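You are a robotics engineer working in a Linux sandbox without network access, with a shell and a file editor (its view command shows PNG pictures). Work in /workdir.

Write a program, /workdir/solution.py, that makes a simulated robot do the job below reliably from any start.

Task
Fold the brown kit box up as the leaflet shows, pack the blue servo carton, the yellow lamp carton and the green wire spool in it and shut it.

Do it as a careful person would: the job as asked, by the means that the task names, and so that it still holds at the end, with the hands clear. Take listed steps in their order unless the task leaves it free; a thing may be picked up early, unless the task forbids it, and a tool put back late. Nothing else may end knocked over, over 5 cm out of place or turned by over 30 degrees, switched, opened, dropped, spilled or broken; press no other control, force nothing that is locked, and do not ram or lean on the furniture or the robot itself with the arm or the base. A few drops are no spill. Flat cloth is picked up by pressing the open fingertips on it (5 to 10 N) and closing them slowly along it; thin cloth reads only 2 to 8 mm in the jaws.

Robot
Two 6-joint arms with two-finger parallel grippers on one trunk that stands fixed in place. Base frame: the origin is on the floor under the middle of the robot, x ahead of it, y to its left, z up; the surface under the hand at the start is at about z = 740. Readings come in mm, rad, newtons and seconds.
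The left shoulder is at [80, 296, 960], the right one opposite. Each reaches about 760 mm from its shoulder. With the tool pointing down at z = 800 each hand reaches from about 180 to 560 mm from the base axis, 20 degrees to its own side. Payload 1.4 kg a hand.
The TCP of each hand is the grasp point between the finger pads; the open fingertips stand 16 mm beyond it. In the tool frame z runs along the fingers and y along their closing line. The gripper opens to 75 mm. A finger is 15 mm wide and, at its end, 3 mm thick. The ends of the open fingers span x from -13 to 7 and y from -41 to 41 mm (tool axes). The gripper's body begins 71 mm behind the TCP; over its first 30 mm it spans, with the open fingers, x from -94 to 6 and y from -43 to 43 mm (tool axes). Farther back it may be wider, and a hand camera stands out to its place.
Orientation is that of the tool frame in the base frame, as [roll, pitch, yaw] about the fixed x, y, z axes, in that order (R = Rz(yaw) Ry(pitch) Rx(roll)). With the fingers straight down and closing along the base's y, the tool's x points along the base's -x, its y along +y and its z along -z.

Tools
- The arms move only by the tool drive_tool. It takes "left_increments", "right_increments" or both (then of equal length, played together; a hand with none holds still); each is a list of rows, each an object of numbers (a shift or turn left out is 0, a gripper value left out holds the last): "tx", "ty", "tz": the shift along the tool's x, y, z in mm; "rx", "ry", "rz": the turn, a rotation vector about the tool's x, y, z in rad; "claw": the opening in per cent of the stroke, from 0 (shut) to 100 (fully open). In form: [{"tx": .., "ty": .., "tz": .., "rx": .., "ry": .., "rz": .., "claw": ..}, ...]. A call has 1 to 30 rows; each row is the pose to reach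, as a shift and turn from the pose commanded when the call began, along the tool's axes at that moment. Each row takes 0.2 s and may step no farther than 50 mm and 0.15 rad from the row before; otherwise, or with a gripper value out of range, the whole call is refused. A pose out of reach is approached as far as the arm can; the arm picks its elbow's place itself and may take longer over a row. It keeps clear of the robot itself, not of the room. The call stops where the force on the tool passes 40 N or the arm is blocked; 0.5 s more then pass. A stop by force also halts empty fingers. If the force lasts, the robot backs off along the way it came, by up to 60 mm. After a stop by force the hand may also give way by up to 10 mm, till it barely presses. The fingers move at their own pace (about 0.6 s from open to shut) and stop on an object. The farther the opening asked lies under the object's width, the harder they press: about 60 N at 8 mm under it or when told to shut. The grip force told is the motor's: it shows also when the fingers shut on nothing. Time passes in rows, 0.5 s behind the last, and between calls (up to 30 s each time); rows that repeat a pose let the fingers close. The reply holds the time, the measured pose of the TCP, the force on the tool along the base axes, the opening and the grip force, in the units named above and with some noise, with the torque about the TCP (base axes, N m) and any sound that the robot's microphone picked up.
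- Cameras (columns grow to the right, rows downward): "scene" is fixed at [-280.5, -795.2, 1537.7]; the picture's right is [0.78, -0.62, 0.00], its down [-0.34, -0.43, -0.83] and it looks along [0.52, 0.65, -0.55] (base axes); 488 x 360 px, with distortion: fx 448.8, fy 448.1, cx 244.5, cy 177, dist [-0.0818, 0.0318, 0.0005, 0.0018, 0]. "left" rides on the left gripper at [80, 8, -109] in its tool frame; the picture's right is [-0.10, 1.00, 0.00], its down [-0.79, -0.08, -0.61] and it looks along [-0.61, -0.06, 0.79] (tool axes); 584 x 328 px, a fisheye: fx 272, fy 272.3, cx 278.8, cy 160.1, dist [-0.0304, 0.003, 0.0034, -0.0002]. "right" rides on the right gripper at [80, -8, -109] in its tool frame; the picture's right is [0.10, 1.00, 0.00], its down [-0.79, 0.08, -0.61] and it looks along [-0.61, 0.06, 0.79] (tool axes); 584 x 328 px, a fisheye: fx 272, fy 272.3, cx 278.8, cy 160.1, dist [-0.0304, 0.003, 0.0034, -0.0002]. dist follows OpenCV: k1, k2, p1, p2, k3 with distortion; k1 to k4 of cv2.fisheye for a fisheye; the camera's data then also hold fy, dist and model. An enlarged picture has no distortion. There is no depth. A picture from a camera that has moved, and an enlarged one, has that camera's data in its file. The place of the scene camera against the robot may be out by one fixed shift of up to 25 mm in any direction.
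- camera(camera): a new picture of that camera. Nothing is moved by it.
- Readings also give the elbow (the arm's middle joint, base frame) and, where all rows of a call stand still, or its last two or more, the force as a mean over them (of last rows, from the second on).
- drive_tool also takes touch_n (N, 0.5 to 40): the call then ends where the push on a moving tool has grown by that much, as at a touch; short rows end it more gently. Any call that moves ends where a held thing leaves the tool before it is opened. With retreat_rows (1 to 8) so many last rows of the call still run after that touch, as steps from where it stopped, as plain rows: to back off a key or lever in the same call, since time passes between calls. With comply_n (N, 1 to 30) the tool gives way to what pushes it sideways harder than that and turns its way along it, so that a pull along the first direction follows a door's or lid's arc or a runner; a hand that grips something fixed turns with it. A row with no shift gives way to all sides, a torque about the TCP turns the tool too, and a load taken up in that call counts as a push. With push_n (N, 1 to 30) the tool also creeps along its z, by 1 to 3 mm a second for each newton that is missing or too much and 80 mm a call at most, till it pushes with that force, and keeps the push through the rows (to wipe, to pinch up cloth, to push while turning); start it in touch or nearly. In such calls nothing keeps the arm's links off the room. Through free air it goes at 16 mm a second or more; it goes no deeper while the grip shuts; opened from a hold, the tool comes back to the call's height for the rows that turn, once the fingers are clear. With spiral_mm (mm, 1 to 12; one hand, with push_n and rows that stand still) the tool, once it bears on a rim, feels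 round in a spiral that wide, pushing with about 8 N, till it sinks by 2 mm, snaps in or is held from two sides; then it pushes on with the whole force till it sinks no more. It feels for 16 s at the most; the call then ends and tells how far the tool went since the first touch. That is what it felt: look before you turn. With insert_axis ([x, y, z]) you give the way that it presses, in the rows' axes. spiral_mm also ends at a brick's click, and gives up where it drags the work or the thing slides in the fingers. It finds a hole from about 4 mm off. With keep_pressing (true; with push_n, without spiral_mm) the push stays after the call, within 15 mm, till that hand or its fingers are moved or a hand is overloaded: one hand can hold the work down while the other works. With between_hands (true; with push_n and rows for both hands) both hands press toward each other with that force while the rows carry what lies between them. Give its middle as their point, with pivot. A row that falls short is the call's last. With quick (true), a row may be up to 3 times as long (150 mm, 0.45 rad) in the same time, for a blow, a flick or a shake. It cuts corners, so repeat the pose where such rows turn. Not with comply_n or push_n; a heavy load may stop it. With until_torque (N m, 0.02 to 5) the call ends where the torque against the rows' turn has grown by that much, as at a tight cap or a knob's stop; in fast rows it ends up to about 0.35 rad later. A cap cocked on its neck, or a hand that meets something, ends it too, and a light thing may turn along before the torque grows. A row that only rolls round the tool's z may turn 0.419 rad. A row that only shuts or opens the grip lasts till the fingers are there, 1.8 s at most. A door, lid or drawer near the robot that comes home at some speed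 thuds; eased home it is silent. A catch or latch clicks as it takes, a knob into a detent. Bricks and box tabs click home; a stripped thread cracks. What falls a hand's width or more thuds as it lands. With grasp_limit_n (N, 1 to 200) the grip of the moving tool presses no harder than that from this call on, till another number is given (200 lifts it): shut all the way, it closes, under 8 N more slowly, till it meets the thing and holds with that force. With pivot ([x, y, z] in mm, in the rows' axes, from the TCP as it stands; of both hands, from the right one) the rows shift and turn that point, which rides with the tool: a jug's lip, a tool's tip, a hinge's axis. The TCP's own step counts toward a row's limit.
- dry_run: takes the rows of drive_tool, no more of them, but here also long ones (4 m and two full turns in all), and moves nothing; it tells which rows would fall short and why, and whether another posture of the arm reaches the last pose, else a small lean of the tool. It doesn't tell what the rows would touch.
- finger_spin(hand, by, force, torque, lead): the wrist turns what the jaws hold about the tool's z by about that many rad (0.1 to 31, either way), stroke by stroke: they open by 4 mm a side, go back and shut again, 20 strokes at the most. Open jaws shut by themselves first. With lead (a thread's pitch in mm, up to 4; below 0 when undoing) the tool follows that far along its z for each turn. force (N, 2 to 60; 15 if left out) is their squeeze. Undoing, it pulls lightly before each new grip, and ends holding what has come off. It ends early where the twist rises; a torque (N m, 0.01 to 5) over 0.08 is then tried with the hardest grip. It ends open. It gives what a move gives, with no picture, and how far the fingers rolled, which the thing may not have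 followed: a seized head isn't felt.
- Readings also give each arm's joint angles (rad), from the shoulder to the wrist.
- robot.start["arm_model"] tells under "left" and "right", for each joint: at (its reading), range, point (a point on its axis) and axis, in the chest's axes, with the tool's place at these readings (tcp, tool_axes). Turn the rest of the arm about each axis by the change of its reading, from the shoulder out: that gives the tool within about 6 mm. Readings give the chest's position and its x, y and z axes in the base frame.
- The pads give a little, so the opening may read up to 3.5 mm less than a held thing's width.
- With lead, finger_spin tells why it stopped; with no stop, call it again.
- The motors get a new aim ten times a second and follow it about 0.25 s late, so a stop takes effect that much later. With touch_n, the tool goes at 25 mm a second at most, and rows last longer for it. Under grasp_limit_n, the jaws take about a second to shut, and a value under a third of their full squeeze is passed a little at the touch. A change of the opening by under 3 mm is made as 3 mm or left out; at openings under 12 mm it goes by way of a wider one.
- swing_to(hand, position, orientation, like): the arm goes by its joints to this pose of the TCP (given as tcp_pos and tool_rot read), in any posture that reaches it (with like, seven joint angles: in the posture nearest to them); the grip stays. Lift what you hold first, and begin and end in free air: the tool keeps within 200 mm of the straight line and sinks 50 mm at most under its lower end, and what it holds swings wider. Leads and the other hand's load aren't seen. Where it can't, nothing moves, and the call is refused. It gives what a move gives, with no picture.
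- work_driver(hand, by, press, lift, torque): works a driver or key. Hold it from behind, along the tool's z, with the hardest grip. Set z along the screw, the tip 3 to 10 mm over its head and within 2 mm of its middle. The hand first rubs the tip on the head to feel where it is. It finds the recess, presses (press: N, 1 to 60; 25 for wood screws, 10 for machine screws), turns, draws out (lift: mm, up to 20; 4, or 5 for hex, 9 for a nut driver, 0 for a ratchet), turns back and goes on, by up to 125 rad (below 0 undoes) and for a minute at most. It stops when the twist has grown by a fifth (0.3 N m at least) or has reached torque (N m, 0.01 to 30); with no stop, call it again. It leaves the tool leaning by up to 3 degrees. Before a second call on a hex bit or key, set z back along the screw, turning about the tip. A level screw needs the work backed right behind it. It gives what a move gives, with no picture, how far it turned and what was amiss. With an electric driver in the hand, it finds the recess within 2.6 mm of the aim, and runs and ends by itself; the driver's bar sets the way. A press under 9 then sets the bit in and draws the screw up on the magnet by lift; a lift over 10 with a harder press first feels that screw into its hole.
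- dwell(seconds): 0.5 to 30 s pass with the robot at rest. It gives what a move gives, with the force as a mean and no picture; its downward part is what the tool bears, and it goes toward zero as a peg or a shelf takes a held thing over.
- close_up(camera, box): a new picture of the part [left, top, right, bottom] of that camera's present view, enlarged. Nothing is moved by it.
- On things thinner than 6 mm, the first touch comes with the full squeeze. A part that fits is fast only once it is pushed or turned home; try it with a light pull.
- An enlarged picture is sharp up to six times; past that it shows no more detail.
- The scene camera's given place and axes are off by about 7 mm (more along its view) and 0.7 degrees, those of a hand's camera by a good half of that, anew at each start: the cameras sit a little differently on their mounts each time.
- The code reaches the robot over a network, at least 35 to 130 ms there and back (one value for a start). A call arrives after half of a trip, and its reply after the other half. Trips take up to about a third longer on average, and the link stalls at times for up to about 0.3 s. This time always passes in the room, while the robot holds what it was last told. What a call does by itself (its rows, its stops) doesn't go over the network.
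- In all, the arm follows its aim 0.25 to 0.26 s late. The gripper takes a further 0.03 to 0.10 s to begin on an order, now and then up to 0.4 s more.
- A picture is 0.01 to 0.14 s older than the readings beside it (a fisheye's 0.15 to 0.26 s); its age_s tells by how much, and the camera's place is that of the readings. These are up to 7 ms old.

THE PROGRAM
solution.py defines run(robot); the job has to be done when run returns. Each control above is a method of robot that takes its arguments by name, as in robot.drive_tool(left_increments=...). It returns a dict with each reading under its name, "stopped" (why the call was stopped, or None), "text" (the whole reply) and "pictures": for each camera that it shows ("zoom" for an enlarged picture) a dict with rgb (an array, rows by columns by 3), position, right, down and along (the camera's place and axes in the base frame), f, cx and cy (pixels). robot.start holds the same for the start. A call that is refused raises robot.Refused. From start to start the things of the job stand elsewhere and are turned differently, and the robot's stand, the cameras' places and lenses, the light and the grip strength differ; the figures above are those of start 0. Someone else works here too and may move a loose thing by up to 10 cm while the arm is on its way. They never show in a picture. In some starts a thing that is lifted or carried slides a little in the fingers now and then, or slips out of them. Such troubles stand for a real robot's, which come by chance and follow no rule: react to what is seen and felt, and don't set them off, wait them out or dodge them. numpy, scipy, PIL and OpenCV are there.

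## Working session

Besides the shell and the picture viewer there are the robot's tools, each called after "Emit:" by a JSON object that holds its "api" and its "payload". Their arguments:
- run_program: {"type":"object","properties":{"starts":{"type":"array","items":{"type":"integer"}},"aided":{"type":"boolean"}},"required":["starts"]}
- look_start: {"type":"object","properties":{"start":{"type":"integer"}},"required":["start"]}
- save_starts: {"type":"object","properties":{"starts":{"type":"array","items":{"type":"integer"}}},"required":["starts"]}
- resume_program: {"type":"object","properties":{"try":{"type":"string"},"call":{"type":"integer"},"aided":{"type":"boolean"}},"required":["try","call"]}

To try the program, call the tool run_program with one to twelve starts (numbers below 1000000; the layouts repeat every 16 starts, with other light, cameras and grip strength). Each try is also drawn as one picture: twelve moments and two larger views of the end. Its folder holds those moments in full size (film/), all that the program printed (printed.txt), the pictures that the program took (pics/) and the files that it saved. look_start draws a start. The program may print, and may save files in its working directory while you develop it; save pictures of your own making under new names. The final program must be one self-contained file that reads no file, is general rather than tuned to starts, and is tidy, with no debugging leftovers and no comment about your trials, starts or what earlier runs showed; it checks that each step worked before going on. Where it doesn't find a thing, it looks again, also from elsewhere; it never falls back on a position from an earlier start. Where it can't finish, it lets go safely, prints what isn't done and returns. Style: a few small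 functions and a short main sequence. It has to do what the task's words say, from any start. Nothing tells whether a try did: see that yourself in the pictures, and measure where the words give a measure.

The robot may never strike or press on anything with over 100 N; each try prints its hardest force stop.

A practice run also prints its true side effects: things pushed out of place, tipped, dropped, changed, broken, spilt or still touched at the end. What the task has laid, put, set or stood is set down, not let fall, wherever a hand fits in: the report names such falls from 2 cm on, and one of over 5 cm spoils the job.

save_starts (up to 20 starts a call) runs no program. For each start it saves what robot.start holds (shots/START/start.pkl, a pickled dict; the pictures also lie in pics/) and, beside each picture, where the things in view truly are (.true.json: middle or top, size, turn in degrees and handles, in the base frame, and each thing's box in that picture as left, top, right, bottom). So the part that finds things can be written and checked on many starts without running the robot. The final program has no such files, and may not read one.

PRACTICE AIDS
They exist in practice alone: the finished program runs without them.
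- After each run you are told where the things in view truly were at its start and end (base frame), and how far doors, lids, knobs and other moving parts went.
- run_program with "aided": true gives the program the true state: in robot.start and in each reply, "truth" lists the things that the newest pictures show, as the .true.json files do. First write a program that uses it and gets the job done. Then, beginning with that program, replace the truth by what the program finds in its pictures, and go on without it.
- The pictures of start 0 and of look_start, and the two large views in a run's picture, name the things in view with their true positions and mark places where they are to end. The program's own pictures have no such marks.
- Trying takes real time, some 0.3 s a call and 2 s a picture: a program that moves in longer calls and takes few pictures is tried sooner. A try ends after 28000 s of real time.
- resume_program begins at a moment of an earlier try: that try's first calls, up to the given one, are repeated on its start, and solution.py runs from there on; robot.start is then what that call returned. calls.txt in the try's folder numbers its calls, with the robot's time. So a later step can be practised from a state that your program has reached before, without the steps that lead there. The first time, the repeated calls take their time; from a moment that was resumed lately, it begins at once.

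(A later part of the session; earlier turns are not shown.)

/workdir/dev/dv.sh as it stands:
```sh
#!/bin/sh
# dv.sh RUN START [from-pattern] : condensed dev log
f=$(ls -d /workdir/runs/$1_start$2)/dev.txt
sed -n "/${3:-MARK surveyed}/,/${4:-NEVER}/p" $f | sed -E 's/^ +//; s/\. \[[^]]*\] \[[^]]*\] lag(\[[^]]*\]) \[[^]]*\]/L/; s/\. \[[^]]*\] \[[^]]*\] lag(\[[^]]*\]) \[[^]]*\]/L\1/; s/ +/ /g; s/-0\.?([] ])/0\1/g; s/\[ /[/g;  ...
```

```bash
cd /workdir/dev; head -c 29000 p6_fold.py
```

```text
# ---------------------------------------------------------------- sharing out the work and placing the box for it

DOWN = rot(Y, 180)
TIP = np.array([-1.0, 0.0, TIP_Z])
HOLD = -17.0 * Z
SIDES, RAISED = ("right side", "left side"), 21
EARS = ("left back ear", "right front ear", "right back ear", "left front ear")
STATIONS = {"right side": (410, -60, 155), "left side": (380, -60, 150), "left back ear": (400, -60, 148), "right front ear": (400, -60, 148),
            "right back ear": (400, -40, 210), "left front ear": (400, -40, 210), "inner wall": (400, -40, 180), "back wall": (400, -10, 180),
            "right lid wing": (425, 30, 52), "left lid wing": (425, -30, 128), "lid flap": (420, -30, 108), "lid": (410, -20, 175)}


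class Plan(NamedTuple):
    """Which hand does a piece of work, by which of its paths, and by which path the other hand holds the box."""
    merit: float = -np.inf
    hand: Hand = None
    path: int = 0
    hold: int = 0


def leanings(tilts):
    """Turns of the tool in which the fingers lean from straight down in all directions."""
    tilt, heading, roll = grid(tilts, np.arange(0, 360, 30), np.arange(0, 360, 30))
    keep = (tilt > 0) | (heading == 0)
    return (rot(rot(Z, heading) @ X, tilt) @ rot(Z, roll) @ DOWN)[keep]


def holding(rig, low=(-60, -55), high=(60, 55)):
    """The work of a hand that holds the base down somewhere in this part of it."""
    spots = np.c_[rig.random.uniform(low, high, (2000, 2)), np.full(2000, CARD)]
    holds = frame(spots, rig.random.choice(leanings((0, 10, 20, 29)), len(spots))) @ frame(-TIP)

    def stages_for(box):
        return [Stage(box, box.pose @ frame(70 * Z) @ holds), Stage(box, box.pose @ frame(2 * Z) @ holds, 0, HOLD)]

    return Work(stages_for, ["base", "table"], 2 + 2 * holds[:, 2, 2] + rig.random.uniform(0, 0.2, len(spots)))


def pair_up(hand, stages, paths, ease, cost, hold, best):
    """The best plan so far, or a better one in which a hand takes one of these paths while the other holds the box."""
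    holds = hold.stages_for(stages[0].box)
    holds[1] = holds[1]._replace(box=stages[-2].box)
    helps, steady = hand.other.shortlist(holds, hold.touched, hold.cost, margin=12)
    theirs = np.concatenate([hand.other.chain.balls(stage.pose[helps], stage.width) for stage in holds[1::3]], 1)
    for n, own in list(zip(paths, ease))[::1 + len(paths) // 40]:
        if not len(helps) or own - cost[n] < best.merit + 0.05:
            break
        balls = np.array([hand.chain.balls(stage.pose[n], stage.width) for stage in stages])
        joint = np.minimum(np.minimum(steady, own), (gap(balls[:, None], theirs).min(0) - 20) / 25)
        merit = np.where(joint > 0, joint - (1 - steady) / 4 - hold.cost[helps] - cost[n], -np.inf)
        best = Plan(merit.max(), hand, n, helps[merit.argmax()]) if merit.max() > best.merit else best
    return best


def share_out(rig, stages, work, hold=None, least=-np.inf):
    """The best plan for a piece of work, with more than the least merit; it is 1 where all is easy. With none, it names no hand."""
    best = Plan(least)
    for hand in rig.hands:
        paths, ease = hand.shortlist(stages, work.touched, work.cost, best.merit)
        if len(paths):
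            best = pair_up(hand, stages, paths, ease, work.cost, hold, best) if hold else Plan(ease[0] - work.cost[paths[0]], hand, paths[0])
    return best


def place_of(box):
    return np.r_[box.pose[:2, 3], (yaw_of(box.pose) + 90) % 360 - 90]


def room_at(rig, places):
    """How far the box would be from other things and from tipping off the table at these places (x, y, yaw), and how far it would hang over."""
    box, poses = rig.box.at(np.eye(4)), level(*np.moveaxis(places, -1, 0), TABLE_Z)
    frames = np.array([*box.frames.values()])[EDGE_PANEL[::4]]
    rim = (frames[:, :3, :3] @ EDGE_POINT[::4, :, None])[..., 0] + frames[:, :3, 3]
    points = apply(poses, rim)
    free = distances([block for name, block in rig.things.items() if name not in ("table", *rig.packed)], points).min((-1, -2))
    return np.minimum(free, rig.inland(apply(poses, (-40 * Y, 60 * Y))).min(-1) - 25), (-rig.inland(points[..., rim[:, 2] < 8, :])).max(-1).clip(0)


def way_to(rig, place):
    """Places by which the box can slide to a place without meeting anything; None if there are none."""
    start = place_of(rig.box)
    least = min(12, room_at(rig, start)[0] - 1)
    for trial in range(150):
        count = (trial > 0) + (trial > 50)
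        bends = start + (place - start) * np.sort(rig.random.uniform(0, 1, (count, 3)), 0) + min(trial / 50, 1) * rig.random.normal(0, (60, 60, 10), (count, 3))
        stops = np.array([start, *bends, place])
        if room_at(rig, np.linspace(stops[:-1], stops[1:], 12))[0].min() > least:
            return stops[1:]
    return None


def better_way(rig, work, hold, station, merit):
    """The way to a place near the station where a piece of work has more than this merit; None if there is none."""
    offsets = rig.random.normal(0, (45, 70, 20), (600, 3)) * np.linspace(0, 2, 600)[:, None]
    free, overhang = room_at(rig, station + offsets)
    cost = norm(offsets / (250, 350, 130), axis=1) + overhang / 800 + (50 - free).clip(0) / 120
    stages, best = work.stages_for(rig.box), None
    for judged, n in enumerate([n for n in np.argsort(cost) if free[n] > 14][:200]):
        pose = level(*(station + offsets[n]), TABLE_Z)
        moved = [stage._replace(box=stage.box.at(pose), pose=pose @ inv(rig.box.pose) @ stage.pose) for stage in stages]
        plan = share_out(rig, moved, work, hold, merit)
        way = way_to(rig, station + offsets[n]) if plan.hand else None
        if way is not None:
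            best, merit = way, plan.merit + 0.1
        if best is not None and merit > 0.5 - judged / 80:
            break
    return best


def arrange(rig, work, hold, panel):
    """Plan a piece of work on a panel. Where the box stands badly for it, it is slid toward the panel's station first;
    failing that, items are put aside, and then the station's mirror image is tried."""
    x, y, yaw = STATIONS[" ".join({"left": "right", "right": "left"}.get(word, word) for word in panel.split())]
    stations = sorted(np.array([STATIONS[panel], (x, -y, 180 - yaw)]), key=lambda station: abs(station[2] - place_of(rig.box)[2]))
    slid, moved = 0 if max(rig.box.angles[name] for name in SIDES) > 45 else 3, []
    while stations:
        plan = share_out(rig, work.stages_for(rig.box), work, hold)
        poor = plan.merit < (-0.3 if not slid else -9)
        way = better_way(rig, work, hold, stations[0], max(plan.merit + 0.3, -1.5 - len(moved) / 3)) if poor and slid < 3 else None
        print('  plan', where(rig.box.pose), round(plan.merit, 2), plan.hand and plan.hand.side, 'way', way if way is None else way.round().tolist())
        if way is not None:
            slid += 1
            all(slide(rig, place) for place in way)
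        elif plan.hand:
            return plan
        elif not clear_round(rig, stations[0], moved):
            stations.pop(0)
    raise Trouble("the work is out of reach")


def take_place(rig, work, plan):
    """The hand goes to its first stage and looks; gives its path as the box then stands."""
    first = work.path(rig.box, plan.path)[0]
    plan.hand.travel(first.pose, first.width)
    confirm(plan.hand)
    return work.path(rig.box, plan.path)


def take_over(rig, work, plan):
    """One hand works alone; gives that hand and its path."""
    plan.hand.other.park()
    return plan.hand, take_place(rig, work, plan)


def take_places(rig, work, hold, panel):
    """One hand holds the box down and the other goes to its first stage; gives that hand, its path and the rest of the holder's."""
    plan = arrange(rig, work, hold, panel)
    hand, helper = plan.hand, plan.hand.other
    if gap(hand.balls(), helper.balls(np.array([stage.pose for stage in hold.path(rig.box, plan.hold)[:2]]))).min() < 40:
        hand.park()
    above, on, *rest = take_place(rig, hold, Plan(0, helper, plan.hold))
    helper.drive(helper.plan(above.pose) + helper.plan(frame(12 * Z) @ on.pose) + helper.plan(frame(-2 * Z) @ on.pose, step=8)
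                 + helper.plan(helper.goal, force=HOLD, point=TIP))
    if apply(helper.pose(), TIP)[2] > apply(on.pose, TIP)[2] + 5:
        raise Trouble("the holding hand came down on something")
    print('  hold', helper.side, apply(inv(rig.box.pose) @ helper.pose(), (6, 0, TIP_Z)), (inv(rig.box.pose) @ helper.pose())[:3, 2].round(2).tolist())
    first, *stages = take_place(rig, work, plan)
    hand.move(first.pose)
    print('  work', hand.side, (inv(rig.box.pose) @ stages[0].pose)[:3, [0, 2, 3]].T.round(2).tolist())
    return hand, stages, rest


def leave(hand, *poses):
    """Take the working hand away by these poses, then the holding one."""
    helper = hand.other
    hand.drive([row for pose in poses for row in hand.plan(pose)], others=helper.plan(helper.goal, force=HOLD, point=TIP))
    helper.move(helper.goal, frame(70 * Z) @ helper.goal)


# ---------------------------------------------------------------- moves of one hand

def set_of(peak):
    """The angle that a crease springs back to."""
    return 0.6 * np.maximum(peak - 13, 0)


def low_corner(turns):
    """The tool's x of the fingertips' lower corner."""
    return -1 - 7 * np.sign(turns[..., 2, 0].round(3))


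def pry(rig, name):
    """One finger holds the card down, the other takes a flap's edge, and the hand tilts."""
    print('PRY', name)
    tabs = name == "inner wall"
    edge = apply(inv(Box(rig.box.pose).frame(name)) @ rig.box.frame(name), (BOUNDS[name][1][0] - 3 * tabs, 0, -CARD / 2))
    back, press, flat = min(70.5 - edge[0], 32), -19 * Z, edge[2] < 1.5
    wide, narrow = 75, edge[0] + back
    along, lean, side, tilt = grid(np.linspace(-1, 1, 7) * (20 if tabs else 58), np.arange(-36, 37, 6), (1, -1), (42, 35, 28, 21))
    turns = rot(X, lean) @ rot(Z, 90 * side) @ DOWN

    def tips(width):
        return np.c_[low_corner(turns), side * (width / 2 + 1.5), 0 * side + TIP_Z]

    def poses(box, width, slope, height=0):
        inner = frame((-back, 0, CARD / 2 + height) + np.multiply.outer(along, Y), rot(-Y, slope) @ turns)
        return Box(box.pose).frame(name) @ inner @ frame(-tips(width))

    def stages_for(box):
        return [Stage(box, poses(box, wide, -2, max(edge[2], 0) + 45), wide), Stage(box, poses(box, wide, -2), wide, press),
                Stage(box.folded({name: 60}), poses(box, narrow, tilt), wide)]

    lying = ["table", name, *(panel for panel in PANELS if rig.box.frame(panel)[2, 2] > 0.7)]
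    work = Work(stages_for, lying, abs(lean) / 70 + abs(along) / 400 + (42 - tilt) / 50)
    plan = arrange(rig, work, None, name if name in SIDES else "inner wall")
    hand, (above, on, _) = take_over(rig, work, plan)
    box, n, grip = rig.box, plan.path, 12 if flat else 8
    tip = tips(narrow)[n]
    between = tip * (1, 0.5 if flat else 0.8, 1)
    print('  along', along[n], 'lean', lean[n], 'side', side[n], 'tilt', tilt[n])
    rows = hand.plan(above.pose) + hand.plan(frame(8 * Z) @ on.pose) + hand.plan(on.pose, step=8)
    rows += hand.plan(on.pose, force=press, point=between) + hand.plan(poses(box, narrow, -2)[n], narrow, press, between)
    if hand.drive(rows + hand.plan(hand.goal, 0, press, between)[-1:] * 2, grip):
        trace(hand, 'squeezed')
        hand.move(poses(box, narrow - 4, tilt)[n], force=press, point=tip, step=35, grip=grip)
        trace(hand, 'tilted')
    rows = hand.plan(hand.goal @ frame((tips(narrow - 4) - tips(wide))[n]), wide, press / 4, tip)
    hand.drive(rows + hand.plan(poses(box, wide, tilt / 2, 25)[n]) + hand.plan(poses(box, wide, -2, 75)[n], step=30))
    crease = "wall top" if tabs else name
    review(hand, {crease: box.angles[crease] + 9})


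def finger_points(opening):
    """Points on the fingers' outer edges, in the tool frame."""
    z = np.arange(TIP_Z, -45, -3)
    x, y = np.interp(z, *FINGER_SLOPE) + 1.8 * (z > 15), 0.95 + np.interp(z, *FINGER_THICKNESS)
    return np.vstack([np.c_[a + 0 * z, s * (b + opening / 2), z] for a, b in ((FINGER_EDGE_X, y), (x, y / 2 + 1.5)) for s in (1, -1)])


def carrying(rig, name, peak=0, shift=np.zeros(3)):
    """The work of pinching a side and turning it to a peak angle, or of sliding the box by it by a shift (x, y, yaw)."""
    (low, high), random, rest, count = BOUNDS[name], rig.random, rig.box.angles[name], 4000
    tips = random.uniform((8, low[1] + 10, 0), (high[0] - 10, high[1] - 10, 0), (count, 3))
    least, most = (87, 89) if rig.locked else (min(rest, 89), min(rest + 48, 91))
    lean, hold = random.uniform((-60, least), (60, most), (count, 2)).T
    grips = frame(tips, rot(Z, lean) @ rot(Y, -90) @ rot(Z, random.choice((90, 270), count))) @ frame(-TIP)
    short = np.radians(hold - rest)
    around = frame(np.c_[high[0] * (np.cos(short) - 1), 0 * short, np.minimum(10 - high[0] * np.sin(short), 0)]) @ grips
    keep = apply(rig.box.frame(name, hold) @ around, finger_points(44))[..., 2].min(1) > TABLE_Z + 0.5
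    hold, grips, around = hold[keep], grips[keep], around[keep]

    def stages_for(box):
        states = [box.at(level(*(place_of(box) + share * shift), TABLE_Z)) for share in np.linspace(0, 1, 4)]
        held = [(state, np.maximum(hold, peak * share)) for state, share in zip(states, (0, 0.7, 0.85, 1))] + [(states[-1], hold)]
        first, last, left = box.frame(name, hold), states[-1].frame(name, hold), states[-1].folded({name: hold.mean()})
        ways = [(frame(up * Z), frame(back * X)) for up, back in ((40, 28), (0, 28), (0, 0))]
        return [*(Stage(box, up @ first @ back @ around, 44) for up, back in ways),
                *(Stage(state.folded({name: angle.mean()}), state.frame(name, angle) @ grips, CARD) for state, angle in held),
                *(Stage(left, up @ last @ back @ grips, 36) for up, back in ways[::-1])]

    cost = abs(lean) / 150 + tips[:, 0] / 200 + (tips[:, 0] - 29).clip(0) / 10
    return Work(stages_for, [name, "table"], cost[keep] + (hold - rest) / 100)


def carry(rig, name, work, plan, rest):
    """Do a work of carrying, after which the side should rest at this angle."""
    hand, (above, near, around, *held, opened, clear, away) = take_over(rig, work, plan)
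    hand.move(above.pose, near.pose, around.pose)
    hand.drive(linger(hand.plan(around.pose, 20), 1) + hand.plan(held[0].pose, 0, step=12) + hand.plan(held[0].pose, 0)[-1:] * 3)
    trace(hand, f'pinched {name} {apply(inv(truth(rig).frame(name)) @ held[0].pose, TIP)} {(inv(rig.box.pose) @ held[0].pose)[:3, 2].round(2).tolist()}')
    done = hand.move(*(stage.pose for stage in held), force=-3 * Z)
    trace(hand, 'carried')
    if not done:
        rig.doubt[name] = UNSEEN
        raise Trouble("the box cannot be carried by its side")
    hand.drive(linger(hand.plan(opened.pose, opened.width), 2) + hand.plan(clear.pose) + hand.plan(away.pose))
    rig.box = away.box.folded(rig.locked)
    review(hand, {} if rig.locked else {name: rest})


def slide(rig, place):
    """Take the box by a raised side and slide it to a place, in as many goes as that needs; False if no hand can."""
    for _ in range(6):
        way = place - place_of(rig.box)
        if norm(way / (1, 1, 0.5)) < 14:
            break
        for share in np.array([1, 0.5, 0.3]) / np.ceil(abs(way[2]) / 70 + 0.01):
            works = [(name, carrying(rig, name, shift=share * way)) for name in SIDES if rig.box.angles[name] > 45]
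            plan, name, work = max(((share_out(rig, work.stages_for(rig.box), work), name, work) for name, work in works), key=lambda option: option[0].merit)
            if plan.merit > 0:
                break
        if not plan.hand:
            return False
        print('SLIDE', (share * way).round(), name, plan.hand.side, round(plan.merit, 2))
        carry(rig, name, work, plan, rig.box.angles[name])
        if share > 0.9:
            break
    return True


def turn_up(rig, name):
    """Pinch a side that has been pried up and turn it past upright."""
    print('TURN', name)
    work = carrying(rig, name, 115)
    carry(rig, name, work, arrange(rig, work, None, name), 53)


def ease_of_turning(rig, name):
    """The merit of turning a side up where the box stands, once it has been pried."""
    pried = copy(rig)
    pried.box = rig.box if rig.box.angles[name] > RAISED else rig.box.folded({name: 30})
    work = carrying(pried, name, 115)
    return share_out(rig, work.stages_for(pried.box), work).merit


# ---------------------------------------------------------------- moves of two hands

FRONT = ("front wall", "wall top", "inner wall")
LOCKED = dict.fromkeys((*FRONT, *SIDES, "right front ear", "left front ear"), 89.5)
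SPRUNG = [{**dict.fromkeys(LOCKED, 86), **dict(zip(FRONT, angles))} for angles in ((52, 45, 62), (52, 48, 35), (52, 48, 8), (15, 42, 15))]


def from_above(stages):
    """The stages, led by two in which the hand comes down to the first."""
    box, poses, width, _ = stages[0]
    return [Stage(box, frame(height * Z) @ poses, width) for height in (55, 10)] + stages


def bend(hand, stages, most, hold=HOLD, share=0.7, slack=np.inf):
    """Follow the stages against the card's spring, adding force up to the most where the hand falls short; False if it gets stuck.

    The other hand presses down and holds against the push."""
    helper, extra = hand.other, np.zeros(3)
    anchor = apply(helper.pose(), TIP)
    for _, pose, width, force in stages:
        for _ in range(2):
            rows = hand.plan(frame((apply(helper.pose(), TIP) - anchor) * (1, 1, 0)) @ pose, width, force + extra, TIP, step=15)
            against = helper.plan(helper.goal, force=hold - (force + extra) * (share, share, 0), point=TIP)
            if not hand.drive(rows, others=against) and "held thing" not in (hand.rig.reply["stopped"] or ""):
                return False
            lag = apply(hand.goal, TIP) - apply(hand.pose(), TIP)
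            trace(hand, f'{force @ rig_axes(hand)} {extra @ rig_axes(hand)} lag{lag @ rig_axes(hand)} {(apply(helper.pose(), TIP) - anchor) @ rig_axes(hand)}')
            extra = extra + 0.5 * hand.shortfall(TIP)
            extra *= min(1, most / (norm(extra) + 1e-9))
            if norm(lag) < 6 or norm(extra) > 0.99 * most:
                break
        if hand.opening() > width + 4.5:
            hand.drive(linger(hand.plan(hand.goal, width, force + extra, TIP), 3))
        if norm(lag) > slack or hand.opening() > width + 4.5:
            return False
    return True


def touching(box, name, spots, turns):
    """Poses with these turns in which the shut fingers, their tip led toward spots (x, y, 0) of a panel, first touch its outer face.

    Also gives by how much their shaft, 10 mm or more above the tip, meets the panel before the tip does."""
    panel, (low, high) = box.frame(name), BOUNDS[name]
    fingers = (finger_points(0) - TIP) @ np.swapaxes(turns, -1, -2)
    local = spots[:, None] + fingers @ panel[:3, :3]
    depth = np.where(((local[..., :2] > low[:2] - 4) & (local[..., :2] < high[:2] + 4)).all(-1), local[..., 2], -50)
    back = depth.max(-1).clip(0)
    poses = frame(apply(panel, spots - np.multiply.outer(back + CARD / 2, Z)), turns) @ frame(-TIP)
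    return poses, np.where(fingers[..., 2] > 10, depth, -50).max(-1) - np.where(fingers[..., 2] < 5, depth, -50).max(-1)


def push(rig, name, peak, touch, spring, cost):
    """Push a panel round to a peak angle with the shut fingers, hold it there and let it come back.

    The touch gives the fingers' poses for a state of the box, the spring the card's force for an angle and a strain."""
    rest = rig.box.angles[name]

    def stages_for(box):
        angles = (rest - 20, *np.linspace(rest + 20, peak - 12, int((peak - rest) / 25)), peak)
        return from_above([Stage(box.folded({name: max(angle, rest)}), touch(box.folded({name: angle})), 0,
                                 box.frame(name, angle)[:3, 2] * spring(angle, max(angle - max(rest, set_of(angle)), 0))) for angle in angles])

    hand, stages, _ = take_places(rig, Work(stages_for, [name, PANELS[name][0]], cost - cost.min()), holding(rig), name)
    back = [pose for box, pose, *_ in stages[1:] if box.angles[name] > 50][::-1] if bend(hand, stages, 3) else [hand.goal]
    rig.ask("dwell", seconds=6 if peak > 120 else 0.5)
    trace(hand, 'held')
    leave(hand, *back, frame(60 * Z) @ back[-1])
    ears = {ear: -35 for ear in EARS if PANELS[ear][0] == name and rig.box.angles[ear] < 20}
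    review(hand, {**{side: 88 for side in SIDES if side == PANELS[name][0]}, name: 90, **ears})


def push_side(rig, name, peak):
    print('PUSH', name, peak)
    turns, inward = leanings((0, 10, 20, 30)), Box(np.eye(4)).frame(name, 90)[:3, 2]
    push(rig, name, peak, lambda box: touching(box, name, np.tile(36 * X, (len(turns), 1)), box.pose[:3, :3] @ turns)[0],
         lambda angle, strain: 0.1 * strain + 0.78 * max(angle - 136, 0), 2 * norm(turns[:, :, 2] - unit(inward - 2.5 * Z), axis=1))


def push_ear(rig, name):
    """The hand turns along with the ear, so that the fingers touch it with their tip alone."""
    print('PUSH', name)
    turns, (far, height, follow) = rig.random.choice(leanings((0, 10, 20, 30)), 9000), rig.random.uniform((40, -6, 0), (46, 8, 0.9), (9000, 3)).T
    spots = np.c_[far, height * np.sign(rig.box.frame(name)[2, 1]), 0 * far]

    def touch(box):
        return touching(box, name, spots, rot(-box.frame(name)[:3, 1], follow * (box.angles[name] - 80)) @ box.pose[:3, :3] @ turns)

    cost, side = (height + 6) / 100 + follow / 5, [rig.box.blocks()[PANELS[name][0]]]
    for angle in np.linspace(rig.box.angles[name], 160, 6):
        poses, overhang = touch(rig.box.folded({name: angle}))
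        cost += (overhang + 1).clip(0) / 14 + (4 - distances(side, apply(poses, finger_points(0))).min((1, 2))).clip(0) / 5
    turns, spots, follow, cost = (each[np.argsort(cost)[:2000]] for each in (turns, spots, follow, cost))
    push(rig, name, 162, lambda box: touch(box)[0], lambda angle, strain: 0.03 * strain, cost)


def twist(rig, name, peak):
    """Pinch a wing or the flap, turn it round its crease to a peak angle, and hold it there."""
    print('TWIST', name, peak)
    (low, high), random = BOUNDS[name], rig.random
    tips, lean = random.uniform((12, low[1], 0), (high[0], high[1], 0), (9000, 3)), random.uniform(-125, 125, 9000)
    grips = frame(tips, rot(Z, lean) @ rot(Y, -90) @ rot(Z, random.choice((90, 270), 9000))) @ frame(-TIP)
    outline = OUTLINES[name][:, :2].astype(np.float32)
    inside = np.array([[cv2.pointPolygonTest(outline, p[:2], True) for p in apply(grip, (TIP, TIP - 14 * Z, TIP - 42 * Z))] for grip in grips])
    grips = grips[(inside[:, 0] > 10) & (inside[:, 1] > 5) & (inside[:, 2] < 0) & (grips[:, :3, 2] @ rig.box.frame(name)[2, :3] < 0.3)]
    fingers = apply(inv(rig.box.frame("lid")) @ rig.box.frame(name, peak) @ grips, finger_points(CARD))
    cramped = (CARD / 2 + 3 - np.where(fingers[..., 0] < BOUNDS["lid"][1][0], fingers[..., 2], 50).min(1)).clip(0)
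    last, planned = max(set_of(peak) + 7, rig.box.angles[name]), min(peak, 138)

    def stages_for(box):
        rest = box.angles[name]
        steps = [(rest, 50, 45), (rest, 0, 45), *((a, 0, 0) for a in np.linspace(rest, planned, 5)), (last, 0, 25), (last, 55, 25)]
        return [Stage(box.folded({name: angle}), box.frame(name, angle) @ grips @ frame(-back * Z), width) for angle, back, width in steps]

    flap = ["lid flap"] * bool(rig.box.angles["lid flap"] < 40)
    work = Work(stages_for, [name, "back wall", "lid", *flap], cramped / 4)
    hand, (around, pinched, *_, opened, away), _ = take_places(rig, work, holding(rig, (-50, -55), (50, 10)), name)
    grip = inv(pinched.box.frame(name)) @ pinched.pose
    hand.drive(hand.plan(around.pose) + hand.plan(pinched.pose, 15) + hand.plan(pinched.pose, 0)[-1:] * 3)
    trace(hand, f'pinched {apply(grip, TIP)} {grip[:3, 2]} {apply(inv(truth(rig).frame(name)) @ hand.pose(), TIP)}')
    hand.move(*(rig.box.frame(name, angle) @ grip for angle in np.linspace(rig.box.angles[name], peak, 8)))
    rig.ask("dwell", seconds=6 if peak > 130 else 0.5)
    trace(hand, 'held')
    hand.move(*(rig.box.frame(name, angle) @ grip for angle in np.linspace(peak, last, 4)))
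    hand.drive(linger(hand.plan(opened.pose, opened.width), 2))
    leave(hand, away.pose)
    review(hand, {**dict.fromkeys(flap, 5), "lid": rig.box.angles["lid"], name: last})


# Creases of the front wall, the wall top and the inner wall; where the leading fingertip is, from the front wall's crease
# toward the lid and upward; the fingers' tilt and opening; the push toward the lid and upward.
RAISE = (((0, 26, 2), (-112, 7), 42, 0, (0, 0)), ((0, 26, 2), (-84, 8), 42, 0, (0, 0)),
         ((8, 40, 6), (-68, 26), 44, 0, (1.5, 0.7)), ((18, 45, 8), (-57, 47), 46, 0, (2, 1)),
         ((35, 47, 8), (-38, 63), 50, 25, (2, 1)), ((52, 48, 8), (-15, 70), 54, 50, (1.5, 0)),
         ((66, 52, 9), (3, 70), 55, 46, (1.5, -1.8)), ((75, 54, 9), (12, 70), 54, 44, (2, -2.5)),
         ((83, 54, 9), (19, 69), 52, 42, (3.5, -3)), ((90, 54, 9), (25, 67), 50, 41, (5, -4)), ((90, 54, 9), (26, 65), 48, 40, (4, -6)))
WRAP = (((89, 64, 14), (29, 59), 42, 39, (2.5, -7)), ((89, 92, 17), (30, 46), 31, 38, (1.5, -8)),
        ((89, 98, 26), (33, 36), 17, 37, (0, -9)), ((89, 98, 36), (33, 29), 8, 36, (-1, -9)),
        ((89, 98, 48), (30, 23), 3, 32, (0, -9)), ((89, 95, 64), (23, 17), 0, 25, (0, -9)),
        ((90, 82, 83), (16, 14), 0, 17, (0, -6)), ((90, 80, 100), (3, 12), 0, 0, (0, -3)))


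def squeeze(hand, pose):
    """Pinch the inner wall to the front wall, then ease the grip while pressing down, till the tabs click."""
    for lower in range(4):
        hand.drive(linger(hand.plan(frame(-lower * Z) @ pose, 0), 8))
        trace(hand, f'squeezed')
        if hand.opening() < 11:
            break
        hand.drive(linger(hand.plan(frame(-(lower + 1) * Z) @ pose, hand.opening() + 12), 3))
    for grip, down in ((13, 18), (10, 20), (8, 18), (6, 12)):
        if not hand.rig.clicks:
            hand.drive(linger(hand.plan(pose, 0, -down * Z, TIP), 10), grip)
            trace(hand, f'eased {grip}')


def roll_front(rig):
    """Push the front wall up, roll its top over the ears and squeeze the inner wall down till its tabs click."""
    print('ROLL')
    along, lean, side = grid((-15, 0, 15), np.arange(-32, 33, 4), (1, -1))

    def stages_for(box):
        stages = []
        for angles, (y, z), tilt, width, force in RAISE + WRAP:
            turns = rot(X, tilt) @ rot(Y, lean) @ rot(Z, 90 + 90 * side) @ DOWN
            tips = np.c_[low_corner(turns), -side * (width / 2 + 3 * (sum(angles) < 170)), 0 * side + TIP_Z]
            poses = box.pose @ frame((0, y - 81.5, z) + np.multiply.outer(along, X), turns) @ frame(-tips)
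            stages.append(Stage(box.folded(dict(zip(FRONT, angles))), poses, width, box.pose[:3, :3] @ (0, *force)))
        return from_above(stages)

    work = Work(stages_for, ["table", *FRONT, "right front ear", "left front ear"], abs(lean) / 30 + abs(along) / 100)
    hand, stages, _ = take_places(rig, work, holding(rig), "inner wall")
    if bend(hand, stages[:len(RAISE) + 2], 6) and bend(hand, stages[len(RAISE) + 2:-1], 9):
        squeeze(hand, stages[-1].pose)
    hand.drive(linger(hand.plan(hand.goal, max(hand.opening() + 8, 30)), 2))
    leave(hand, frame(90 * Z) @ hand.goal)
    rig.locked, rig.box = {}, rig.box.folded(SPRUNG[1])
    if tell_apart(hand, LOCKED, *SPRUNG) is LOCKED:
        rig.locked = LOCKED
    else:
        rig.clicks = 0
    review(hand, {name: rig.box.angles[name] for name in SIDES})


def seat_front(rig):
    """Press on the wall top, so that the tabs go all the way home."""
    print('SEAT')
    turns = leanings((0, 10))
    spots = np.c_[rig.random.uniform(-30, 30, len(turns)), np.tile((-77.5, 51), (len(turns), 1))]

    def stages_for(box):
        return from_above([Stage(box, box.pose @ frame(spots, turns) @ frame(-TIP), 0, -20 * Z)])

    work = Work(stages_for, FRONT, 3 * (1 + turns[:, 2, 2]) + abs(turns[:, 1, 1]))
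    hand, (above, near, on) = take_over(rig, work, arrange(rig, work, None, "inner wall"))
    hand.move(above.pose, near.pose)
    hand.drive(hand.plan(on.pose, step=8) + linger(hand.plan(frame(-2 * Z) @ on.pose, force=on.force, point=TIP), 5))
    trace(hand, 'seated')
    hand.move(on.pose, above.pose)
    review(hand, {name: rig.box.angles[name] for name in EARS if "back" in name})
```

```bash
cd /workdir/dev; tail -c +29001 p6_fold.py
```

```text
(no output)
```

```bash
cd /workdir/dev; dev=1; ./dv.sh 072 30 | cut -c1-220 | head -120
```

```text
MARK surveyed 103.8 (446,81,163) 
PRY right side
plan (446,81,163) -inf None
TRANSFER blue servo carton -0.0 ('left', 60, [[0.52, 0.01, -0.86], [-10.61, -0.16, 20.83]], '(553,438,330)')
see14 nothing
item blue servo carton 1 (592,285,337) 22.0 1.2 0 ([598.0, 291.0, 751.0], 156.0, 0)
see15 nothing
item blue servo carton 1 (593,285,338) 22.0 1.3 0 ([598.0, 291.0, 751.0], 156.0, 0)
close [0.4 0. 0.] 1 [-2. -0.9 -0.1] ;. grasped w42 
see16 nothing
item blue servo carton 1 (594,283,338) 22.0 0.6 9 ([598.0, 288.0, 751.0], 157.0, 0)
slip 0.4
see17 l t127 112/91 (445,82,162) T (446,89,163) | amiss b bw ;. set [-1.4 2.2 0.7] w42 
see18 l t134 151/121 (447,80,163) T (446,89,163) | amiss b bw l
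see19 nothing
item blue servo carton 1 (552,440,326) 22.0 1.1 0 ([556.0, 442.0, 751.0], 146.0, 0)
plan (447,80,163) -inf None
plan (447,80,163) -inf None
TROUBLE the work is out of reach
see20 r t147 138/6 (447,82,163) T (446,89,163) 
PRY right side
plan (447,82,163) -inf None
plan (447,82,163) -inf None
TROUBLE the work is out of reach
see21 l t157 137/13 (446,82,163) T (446,89,163) 
PRY right side
plan (446,82,163) -inf None
plan (446,82,163) -inf None
TROUBLE the work is out of reach
see22 r t164 117/7 (447,81,163) ls1 T (446,89,163) 
PRY right side
plan (447,81,163) -inf None
plan (447,81,163) -inf None
TROUBLE the work is out of reach
see23 l t175 105/9 (446,82,162) T (446,89,163) 
PRY right side
plan (446,82,162) -inf None
plan (446,82,162) -inf None
TROUBLE the work is out of reach
see24 l t186 163/10 (446,81,162) T (446,89,163) 
PRY left side
plan (446,81,162) 0.19 right
see25 r t194 110/10 (448,84,163) T (446,89,163)  ;along -58.0 lean 36 side 1 tilt 42 ;. squeezed w69  ;. tilted w43 
see26 r t212 113/9 (446,80,162) ls0 T (446,86,162) 
PRY left side
plan (446,80,162) 0.19 right
see27 r t216 111/9 (449,81,162) T (446,86,162)  ;along -58.0 lean 36 side 1 tilt 42 ;. squeezed w67 
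SAYS 226.9 stopped in row 8 (right hand): the arm was blocked (hand on something outside); the commanded pose is now the measured one ;. tilted w34 stopped in row 8 (right hand): 
see28 r t234 115/10 (445,77,162) ls0 T (445,85,162) 
PRY left side
plan (445,77,162) 0.25 right
see29 r t238 108/11 (447,79,162) T (445,85,162)  ;along -58.0 lean 36 side 1 tilt 42 ;. squeezed w67 wt-0
SAYS 249.8 stopped in row 8 (right hand): the arm was blocked (hand on something outside); the commanded pose is now the measured one ;. tilted w32 stopped in row 8 (right hand): wt-0
see30 r t257 121/10 (444,75,162) ls0 T (443,82,161) 
PRY left side
plan (444,75,162) 0.3 right
see31 r t261 110/9 (446,76,162) T (443,82,161)  ;along -58.0 lean 36 side 1 tilt 42 ;. squeezed w69 wt-0
SAYS 272.4 stopped in row 8 (right hand): the arm was blocked (hand on something outside); the commanded pose is now the measured one ;. tilted w36 stopped in row 8 (right hand): wt-0
see32 r t280 123/7 (445,75,161) ls1 T (444,81,161) 
PRY left side
plan (445,75,161) 0.31 right
see33 r t284 109/8 (446,75,161) T (444,81,161)  ;along -58.0 lean 36 side 1 tilt 42 ;. squeezed w67 
SAYS 295.9 stopped in row 8 (right hand): the arm was blocked (hand on something outside); the commanded pose is now the measured one ;. tilted w16 stopped in row 8 (right hand): 
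see34 r t303 137/6 (444,72,161) ls0 T (443,79,161) wt0 
PRY left side
plan (444,72,161) 0.34 right
see35 r t307 110/9 (446,73,161) T (443,79,161) wt0  ;along -58.0 lean 36 side 1 tilt 42 ;. squeezed w68 wt-0
SAYS 318.6 stopped in row 8 (right hand): the arm was blocked (hand on something outside); the commanded pose is now the measured one ;. tilted w34 stopped in row 8 (right hand): wt-0
see36 r t326 118/15 (443,70,160) ls0 T (442,78,161) 
PRY left side
plan (443,70,160) 0.34 right
see37 r t330 111/10 (444,72,161) T (442,78,161)  ;along -58.0 lean 36 side 1 tilt 42 ;. squeezed w66 wt-0
SAYS 341.8 stopped in row 8 (right hand): the arm was blocked (hand on something outside); the commanded pose is now the measured one ;. tilted w29 stopped in row 8 (right hand): wt-0
see38 r t350 103/2 (440,71,161) ls0 T (440,77,160) 
PRY left side
plan (440,71,161) 0.34 right
see39 r t354 110/7 (442,71,160) T (440,77,160)  ;along -58.0 lean 36 side 1 tilt 42 ;. squeezed w66 
SAYS 366.7 stopped in row 8 (right hand): the arm was blocked (hand on something outside); the commanded pose is now the measured one ;. tilted stopped in row 8 (right hand): 
see40 r t375 115/5 (435,70,160) ls1 T (435,77,160) 
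PRY left side
plan (435,70,160) 0.39 right
see41 r t379 99/7 (437,70,160) T (435,77,160)  ;along -38.66666666666667 lean 36 side 1 tilt 42 ;. squeezed w69 wt-0
SAYS 389.8 stopped in row 8 (right hand): the arm was blocked (hand on something outside); the commanded pose is now the measured one ;. tilted w34 stopped in row 8 (right hand): wt-0
see42 r t398 110/3 (433,68,160) ls0 T (433,75,160) 
PRY left side
plan (433,68,160) 0.39 right
see43 r t403 99/7 (434,68,160) T (433,75,160)  ;along -38.66666666666667 lean 36 side 1 tilt 42 ;. squeezed w69 
SAYS 414.5 stopped in row 8 (right hand): the arm was blocked (hand on something outside); the commanded pose is now the measured one ;. tilted w32 stopped in row 8 (right hand): 
see44 r t422 117/2 (433,68,160) ls1 T (432,75,159) 
PRY left side
plan (433,68,160) 0.39 right
see45 r t426 101/5 (434,68,160) T (432,75,159)  ;along -38.66666666666667 lean 36 side 1 tilt 42 ;. squeezed w67 
SAYS 437.5 stopped in row 8 (right hand): the arm was blocked (hand on something outside); the commanded pose is now the measured one ;. tilted w24 stopped in row 8 (right hand): 
see46 r t446 102/3 (431,67,160) ls-1 T (430,75,159) 
PRY left side
plan (431,67,160) 0.42 right
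see47 r t451 112/8 (430,69,159) T (430,75,159)  ;along -58.0 lean 30 side 1 tilt 42 ;. squeezed w68 
SAYS 463.7 stopped in row 8 (right hand): the arm was blocked (hand on something outside); the commanded pose is now the measured one ;. tilted stopped in row 8 (right hand): 
see48 r t471 107/4 (427,66,159) ls1 T (425,75,159) 
PRY left side
plan (427,66,159) 0.43 right
see49 r t475 114/7 (427,67,159) T (425,75,159)  ;along -58.0 lean 30 side 1 tilt 42 ;. squeezed w67 
SAYS 486.7 stopped in row 8 (right hand): the arm was blocked (hand on something outside); the commanded pose is now the measured one ;. tilted w28 stopped in row 8 (right hand): 
see50 r t495 111/6 (423,69,159) ls0 T (423,75,159) 
PRY left side
plan (423,69,159) 0.44 right
see51 r t499 97/5 (423,69,159) T (423,75,159)  ;along -19.333333333333336 lean 36 side 1 tilt 42 ;. squeezed w69 
SAYS 511.1 stopped in row 8 (right hand): the arm was blocked (hand on something outside); the commanded pose is now the measured one ;. tilted w25 stopped in row 8 (right hand): 
see52 r t520 100/4 (422,68,159) ls0 T (422,75,159) 
PRY left side
plan (422,68,159) 0.44 right
see53 r t525 95/6 (424,68,159) T (422,75,159)  ;along -19.333333333333336 lean 36 side 1 tilt 42 ;. squeezed w67 
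SAYS 536.2 stopped in row 8 (right hand): the arm was blocked (hand on something outside); the commanded pose is now the measured one ;. tilted w32 stopped in row 8 (right hand): 
see54 r t544 116/5 (421,66,159) ls0 T (420,74,159) 
PRY left side
plan (421,66,159) 0.44 right
see55 r t548 102/7 (422,67,159) T (420,74,159)  ;along -38.66666666666667 lean 30 side 1 tilt 42 ;. squeezed w67 
SAYS 561.1 stopped in row 8 (right hand): the arm was blocked; the commanded pose is now the measured one ;. tilted stopped in row 8 (right hand): 
see56 r t569 124/13 (418,64,158) ls0 T (417,71,158) | amiss fw
```

```bash
cd /workdir/dev; cat p5_survey.py
```

```text
# ---------------------------------------------------------------- surveying the table

# Points on the leaflet's sheet, across and up from the middle of its foot: its brown drawings, and paper between them.
LEAFLET_LEAN = frame(rotation=rot(X, 62))
DRAWINGS = [(u, v, 0) for u in (-150, -50, 51, 152) for v in (222, 140)] + [(u, 52, 0) for u in (-150, -24, 128)]
PAPER = [(u, v, 0) for u in (-150, -100, -50, 0, 50, 100, 150) for v in (182, 97)] + [(u, 52, 0) for u in (-91, 45, 75, 185)] + [
    (u, v, 0) for u in (-201, 201) for v in (30, 170, 250)] + [(u, 270, 0) for u in (60, 110, 160)]
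ITEMS = {"blue servo carton": (60, 42, 22), "yellow lamp carton": (70, 36, 20), "green wire spool": (46, 46, 22)}
CELLS = np.stack([*np.mgrid[100:900:8, -720:720:8], np.full((100, 180), TABLE_Z)], -1)
MIDDLE = level(450, 0, 0, TABLE_Z)
WAYS = (rot(Z, np.arange(0, 360, 15)) @ X)[:, :2].T


def seek(rig, name, find, views):
    """What a function finds in the views; where it finds nothing, the hands look where it last was, then all over the table."""
    for attempt, hand in enumerate(rig.hands * 7):
        found = find(views)
        if found is not None:
            return found
        if name in rig.things and attempt < 4:
            poses, _ = viewpoints(hand, rig.things[name].pose[None, :3, 3], 230, 380, 30)
        else:
            poses, _ = viewpoints(hand, apply(MIDDLE, rig.random.uniform((-150, -350, 0), (200, 350, 0), (1, 3))), 330, 520, 40)
        poses = poses[(poses[:, 2, 3] > 1030) | ("leaflet" in rig.things)]
        if len(poses):
            hand.travel(poses[(poses @ hand.mount)[:20, 2, 2].argmin()], 75)
            views.append(hand.view())
    raise Trouble(f"the {name} is nowhere to be seen")


def find_leaflet(rig, views, around, spread):
    points, weights = apply(LEAFLET_LEAN, DRAWINGS + PAPER), np.r_[[1.0] * len(DRAWINGS), [-len(DRAWINGS) / len(PAPER)] * len(PAPER)]
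    pose = seek(rig, "leaflet", lambda views: locate(rig, views, points, weights, around, spread), views)
    rig.things["leaflet"] = Block(pose @ LEAFLET_LEAN, (-213, 0, -100), (213, 300, 3))
    return pose


def outline(name, size, share=1.0):
    """Points round an item's foot, in a frame under its middle; a share narrows the spool."""
    ring = rot(Z, np.arange(0, 360, 9)) @ X
    return (share * ring if "spool" in name else np.clip(1.5 * ring, -1, 1)) * size / 2


def patch_reach(view, colour, point):
    """How far the patch of a colour round a point reaches in all directions, or nan where an arm or the picture's rim cuts it off."""
    _, labels = cv2.connectedComponents(cv2.dilate(view.colours[colour].astype(np.uint8), np.ones((5, 5), np.uint8)))
    near = view.read(labels, point + np.c_[(*grid(*[np.arange(-36, 37, 3)] * 2), np.zeros(625))])
    pixels = np.argwhere(np.isin(labels, np.flatnonzero(np.bincount(near, near > 0) > 20)) & view.colours[colour])[:, ::-1]
    if len(pixels) < 60:
        return np.full(WAYS.shape[1], np.nan)
    x, y = pixels[(pixels @ WAYS).argmax(0)].T
    return np.where(cv2.erode(view.clear, np.ones((3, 3), np.uint8))[y, x], (pixels @ WAYS).max(0), np.nan)


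def fit_item(rig, name, size, spot, patches):
    """The misfit in mm and the place of an item of this size near a spot, from views with the reach of its patch."""
    foot = outline(name, size, 0.83)
    rims = np.vstack([foot + Z, foot + size * Z])

    def misfit(poses):
        return np.mean([scale * np.nanmean(abs((view.pixels(apply(poses, rims)) @ WAYS).max(-2) - reach), -1) for scale, view, reach in patches], 0)

    pose = search(rig, lambda poses: -misfit(poses), level(*spot[:2], 0, TABLE_Z + CARD / 2), (30, 30, 90), 1000)
    return misfit(pose) + (size[2] != ITEMS[name][2]), Block(pose, -size * (0.5, 0.5, 0), size * (0.5, 0.5, 1))


def find_item(rig, name, views, hidden=8):
    """An item as it lies, flat or on its side; None where the views do not show it, or hide more of its 24 sides than allowed."""
    colour, cells, last = name.split()[0], CELLS + 12 * Z, rig.things[name].pose if name in rig.things else MIDDLE
    votes = sum(view.read(view.colours[colour], cells) for view in views) / (sum(view.shows(cells) for view in views) + 0.2 * len(views))
    votes = cv2.blur(votes, (7, 7)) * (rig.inland(cells) > -20) / (150 + norm(cells - last[:3, 3], axis=-1))
    sizes = np.array(ITEMS[name])[[[0, 1, 2], [0, 2, 1]]][:1 + ("carton" in name)]
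    for _ in range(3):
        if votes.max() < 1e-5:
            break
        spot = cells.reshape(-1, 3)[votes.argmax()]
        votes[norm(cells - spot, axis=-1) < 90] = 0
        patches = [(norm(view.camera[:3, 3] - spot) / view.picture["f"], view, patch_reach(view, colour, spot)) for view in views]
        patches = sorted((patch for patch in patches if np.isnan(patch[2]).sum() <= hidden), key=lambda patch: patch[0] + np.isnan(patch[2]).mean())[:2]
        if patches:
            misfit, block = min((fit_item(rig, name, size, spot, patches) for size in sizes), key=lambda fit: fit[0])
            print('item', name, len(patches), where(block.pose), block.high[2], misfit.round(1), np.isnan(patches[0][2]).sum(), TRUE.get(name))
            if misfit < 5.5:
                return block
    return None


def table_edge(rig, views):
    """A frame on the table's near edge, with x across the table, from where the views show the dark floor."""
    cells = CELLS[::2, 30:-30:2].reshape(-1, 3)
    votes = np.sign(sum(view.read(2.0 * np.any(list(view.colours.values()), 0) - 1, cells) for view in views))
    return search(rig, lambda poses: (apply(inv(poses), cells)[..., 0] > 0) @ votes, level(250, 0, 0, TABLE_Z), (350, 0, 80), 600)


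def far_apart(hand, count):
    """Poses with a good view of the blank, in postures that differ as much as they can."""
    box = hand.rig.box
    poses, q = viewpoints(hand, apply(box.pose, surface(box, 40)), 220, 340, 55)
    told = np.array([np.linalg.slogdet(information(hand.sight(pose), box)[-6:, -6:] + np.eye(6) / 100)[1] for pose in poses[:200]])
    good = np.argsort(-told)[:max(count, len(told) // 3)]
    chosen = list(good[:1])
    while len(chosen) < min(count, len(good)):
        chosen.append(good[norm(q[good, None] - q[chosen], axis=-1).min(1).argmax()])
    return poses[sorted(chosen, key=lambda n: q[n, 5])]


def shoot_blank(hand):
    """Views of the blank from several postures, each with the arm's reading; the camera's mount is fitted on the way."""
    shots, share = [], 0
    hand.other.park()
    for pose in far_apart(hand, 7):
        hand.travel(pose, 75)
        shots.append((hand, hand.reading(), hand.view()))
        log_view(hand, shots[-1][2], None)
        if share < 0.74:
            fingers = hand.rig.robot.close_up(camera=hand.side, box=[170, 90, 380, 300])["pictures"]["zoom"]
            hand.mount, share = max((hand.mount, share), fit_mount(fingers, hand.mount, hand.opening()), key=lambda fit: fit[1])
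    return shots


def fit_blank(view, pose, loose):
    """Fit the flat blank near a pose, and the camera, to a view; None if that fails."""
    fit = None if pose is None else fit_box(view, Box(pose), np.r_[loose[:3], [0.01] * len(CREASES), loose[3:]])
    return fit if fit and fit.beats(70, 2) else None


def adjust(rig, sightings):
    """Fit the arms' errors and the blank's pose to the cameras' poses as seen from the blank; gives each view's misfit."""
    def residual(x):
        for hand, own in zip(rig.hands, x[4:].reshape(2, 9)):
            hand.chain.correct(np.radians(own[:6]), own[6:], x[3])
        blank, errors = rig.box.pose @ level(*x[:3]), []
        for hand, reading, fit in sightings:
            off = log6(inv(fit.camera) @ fit.box.pose @ inv(blank) @ hand.pose(reading) @ hand.mount)
            doubt = np.linalg.cholesky(fit.covariance[-6:, -6:] + np.diag(np.square(CAMERA_DOUBT)))
            errors.append(np.linalg.solve(doubt, np.r_[off[:3], np.degrees(off[3:])]))
        return np.ravel(errors)

    spread = np.r_[60, 60, 20, 1, [0.3, 0.3, 0.3, 3, 3, 3, 3, 3, 3] * 2]
    x = 0 * spread
    for scale in (15, 5, 2.5):
        x = robust_fit(residual, x, spread, scale, 3, 1)[0]
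    misfits = norm(residual(x * spread).reshape(-1, 6), axis=1)
    rig.box = rig.box.at(rig.box.pose @ level(*(x * spread)[:3]))
    print('adjust', len(sightings), where(rig.box.pose), (x * spread)[3:], misfits)
    return misfits


def learn_offsets(rig, shots):
    """Calibrate both arms from their shots; True if enough of these then agree."""
    for slack in (1, 0.4):
        sightings = []
        for hand, reading, view in shots:
            view.camera = hand.pose(reading) @ hand.mount
            pose = locate_box(rig, [view], rig.box, (120, 120, 30)) if slack == 1 else rig.box.pose
            fit = fit_blank(view, pose, np.r_[0.01, 0.01, 0.01, slack * np.array([25, 25, 25, 5, 5, 5])])
            sightings += [(hand, reading, fit)] * bool(fit)
        misfits = adjust(rig, sightings) if sightings else []
    agreeing = [hand for (hand, *_), misfit in zip(sightings, misfits) if misfit < 6]
    return all(agreeing.count(hand) >= 5 for hand in rig.hands)


def calibrate(rig):
    """Learn the readings' errors from views of the flat blank; gives these views."""
    for _ in range(3):
        shots = [shot for hand in rig.hands for shot in shoot_blank(hand)]
        agreed = learn_offsets(rig, shots)
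        for hand in rig.hands:
            hand.goal = hand.pose()
        if agreed:
            return [view for *_, view in shots]
    raise Trouble("the hands cannot be calibrated")


def survey(rig):
    """Find the blank and the leaflet, calibrate the arms, and find the table's edge and the items."""
    picture = rig.robot.start["pictures"]["scene"]
    scene = View(picture, camera_pose(picture), np.vstack([hand.balls() for hand in rig.hands]), table_grey(picture["rgb"]))
    views = [scene, *(hand.view() for hand in rig.hands)]
    rig.box = Box(seek(rig, "box", lambda views: locate_box(rig, views, Box(MIDDLE), (300, 400, 180)), views))
    fit = fit_blank(scene, locate_box(rig, [scene], rig.box, (120, 120, 30)), (20, 20, 2, 12, 12, 12, 0.7, 0.7, 0.7))
    if fit:
        rig.box, scene.camera = fit.box, fit.camera
    leaflet = find_leaflet(rig, [scene], MIDDLE @ level(100, 0, 0), (450, 650, 180))
    print('first', leaflet[:2, 3], yaw_of(leaflet).round(), rig.box.pose[:2, 3], yaw_of(rig.box.pose).round())
    views = calibrate(rig)
    leaflet = find_leaflet(rig, views, leaflet, (130, 130, 20))
    print('leaflet', leaflet[:2, 3], yaw_of(leaflet).round())
    rig.edge = table_edge(rig, views)
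    for name in ITEMS:
        rig.things[name] = seek(rig, name, lambda views: find_item(rig, name, views), views)
```

```bash
cd /workdir/dev; ./dv.sh 072 14 | cut -c1-200 | grep -v '^see[0-9]* nothing' | awk '/MARK sides/{print; exit} {print}' | tail -62
```

```text
plan (400,92,159) -inf None way [[386.0, -59.0, 149.0]]
SLIDE [-13. -151. -10.] left side right 0.43
see39 r t359 99/9 (400,91,158) T (398,99,158)  ;. pinched left side [17.3 -32.4 -4.1] [0.16, -0.63, -0.76] w2 ls77 ;. carried w2 ls77
see40 r t375 97/19 (384,-56,149) T (380,-48,149) | amiss rs
plan (384,-56,149) -0.19 right
see41 l t390 119/3 (382,-58,149) T (380,-48,149)  ;hold left [42.3 8.1 2.6] [-0.18, 0.01, -0.98]
see42 r t398 123/11 (384,-54,149) T (380,-48,149)  ;work right [[0.4, -0.81, 0.43], [0.43, -0.25, -0.87], [-138.84, 3.19, 30.05]]
L 
L 
L ls73
L ls73
L ls96
L ls117
L ls139 lfe-8 lbe-8
L ls146 lfe-26 lbe-26 ;. held ls159 lfe-73 lbe-69
see43 r t433 144/19 (381,-54,149) ls94 lfe-39 T (380,-48,149) lfe-73 
PRY right side
plan (381,-54,149) -inf None way [[421.0, -66.0, 155.0]]
SLIDE [40. -12. 5.] left side right 0.94
see44 r t452 160/12 (382,-55,149) T (380,-48,149)  ;. pinched left side [12. -57.9 -6.7] [-0.01, -0.1, -1.0] w2 ls90 ;. carried w2 ls89
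see45 r t465 127/7 (413,-65,154) ls89 T (411,-57,154) 
plan (413,-65,154) -inf None way [[424.0, -62.0, 157.0]]
plan (413,-65,154) -inf None way [[418.0, -62.0, 153.0]]
plan (413,-65,154) -inf None
plan (413,-65,154) -inf None
TROUBLE the work is out of reach
see46 r t482 135/5 (413,-66,154) T (411,-57,154) 
PRY right side
plan (413,-66,154) -inf None way [[421.0, -63.0, 154.0]]
plan (413,-66,154) -inf None way [[417.0, -64.0, 153.0]]
plan (413,-66,154) -inf None way [[426.0, -59.0, 156.0]]
SLIDE [12. 7. 2.] left side right 0.87
see47 r t502 148/21 (414,-65,154) T (411,-57,154)  ;. pinched left side [9.5 -58.4 -5.2] [0.01, -0.22, -0.98] w2  ;. carried w2 
see48 r t514 119/3 (425,-55,156) T (422,-49,156) 
plan (425,-55,156) 0.41 left
see49 l t527 131/15 (423,-58,156) rlw2 T (422,-49,156)  ;along -58.0 lean 0 side 1 tilt 21 ;. squeezed w65 wt-0 ;. tilted w61 wt0 rs33
see50 l t543 197/18 (423,-58,156) rs13 T (422,-49,156) | amiss ls
PRY right side
plan (423,-58,156) 0.2 right
see51 r t554 100/3 (424,-57,156) T (422,-49,156)  ;along -58.0 lean -12 side -1 tilt 21 ;. squeezed w67  ;. tilted w60 rs44
see52 r t572 186/10 (424,-58,156) rs18 T (421,-49,156) | amiss bw
PRY right side
plan (424,-58,156) 0.43 right
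see53 r t577 102/3 (423,-58,156) T (421,-49,156)  ;along -58.0 lean -24 side -1 tilt 42 ;. squeezed w68  ;. tilted w42 rs61
see54 r t597 184/19 (433,-68,154) rs37 T (431,-59,154) 
TURN right side
plan (433,-68,154) 0.54 right
see55 r t605 98/5 (433,-68,155) T (431,-59,154)  ;. pinched right side [22.9 -48.9 3.4] [-0.53, -0.41, -0.74] w2 rs53 ;. carried w2 rs55
see56 r t620 126/9 (435,-68,154) T (432,-58,154) 
PUSH right side 155
plan (435,-68,154) 0.42 left
see57 r t624 125/1 (435,-67,154) T (432,-58,154)  ;hold right [-29.3 55.4 4.] [-0.09, -0.15, -0.98]
see58 l t634 64/6 (435,-68,154) T (432,-59,154)  ;work left [[-0.0, -1.0, -0.0], [-0.5, 0.0, -0.87], [137.63, -1.0, 33.04]]
L 
L 
L rs74
L rs99
L rs120
L rs139 rfe-8 rbe-8
L rs148 rfe-30 rbe-30 ;. held rs160 rfe-76 rbe-75
see59 l t659 196/38 (434,-65,154) rs95 rfe-42 rbe-41 T (432,-59,154) | amiss b
MARK sides 662.2 (434,-65,154) rs95 rfe-42 rbe-41 ls88 lfe-40 lbe-37
```

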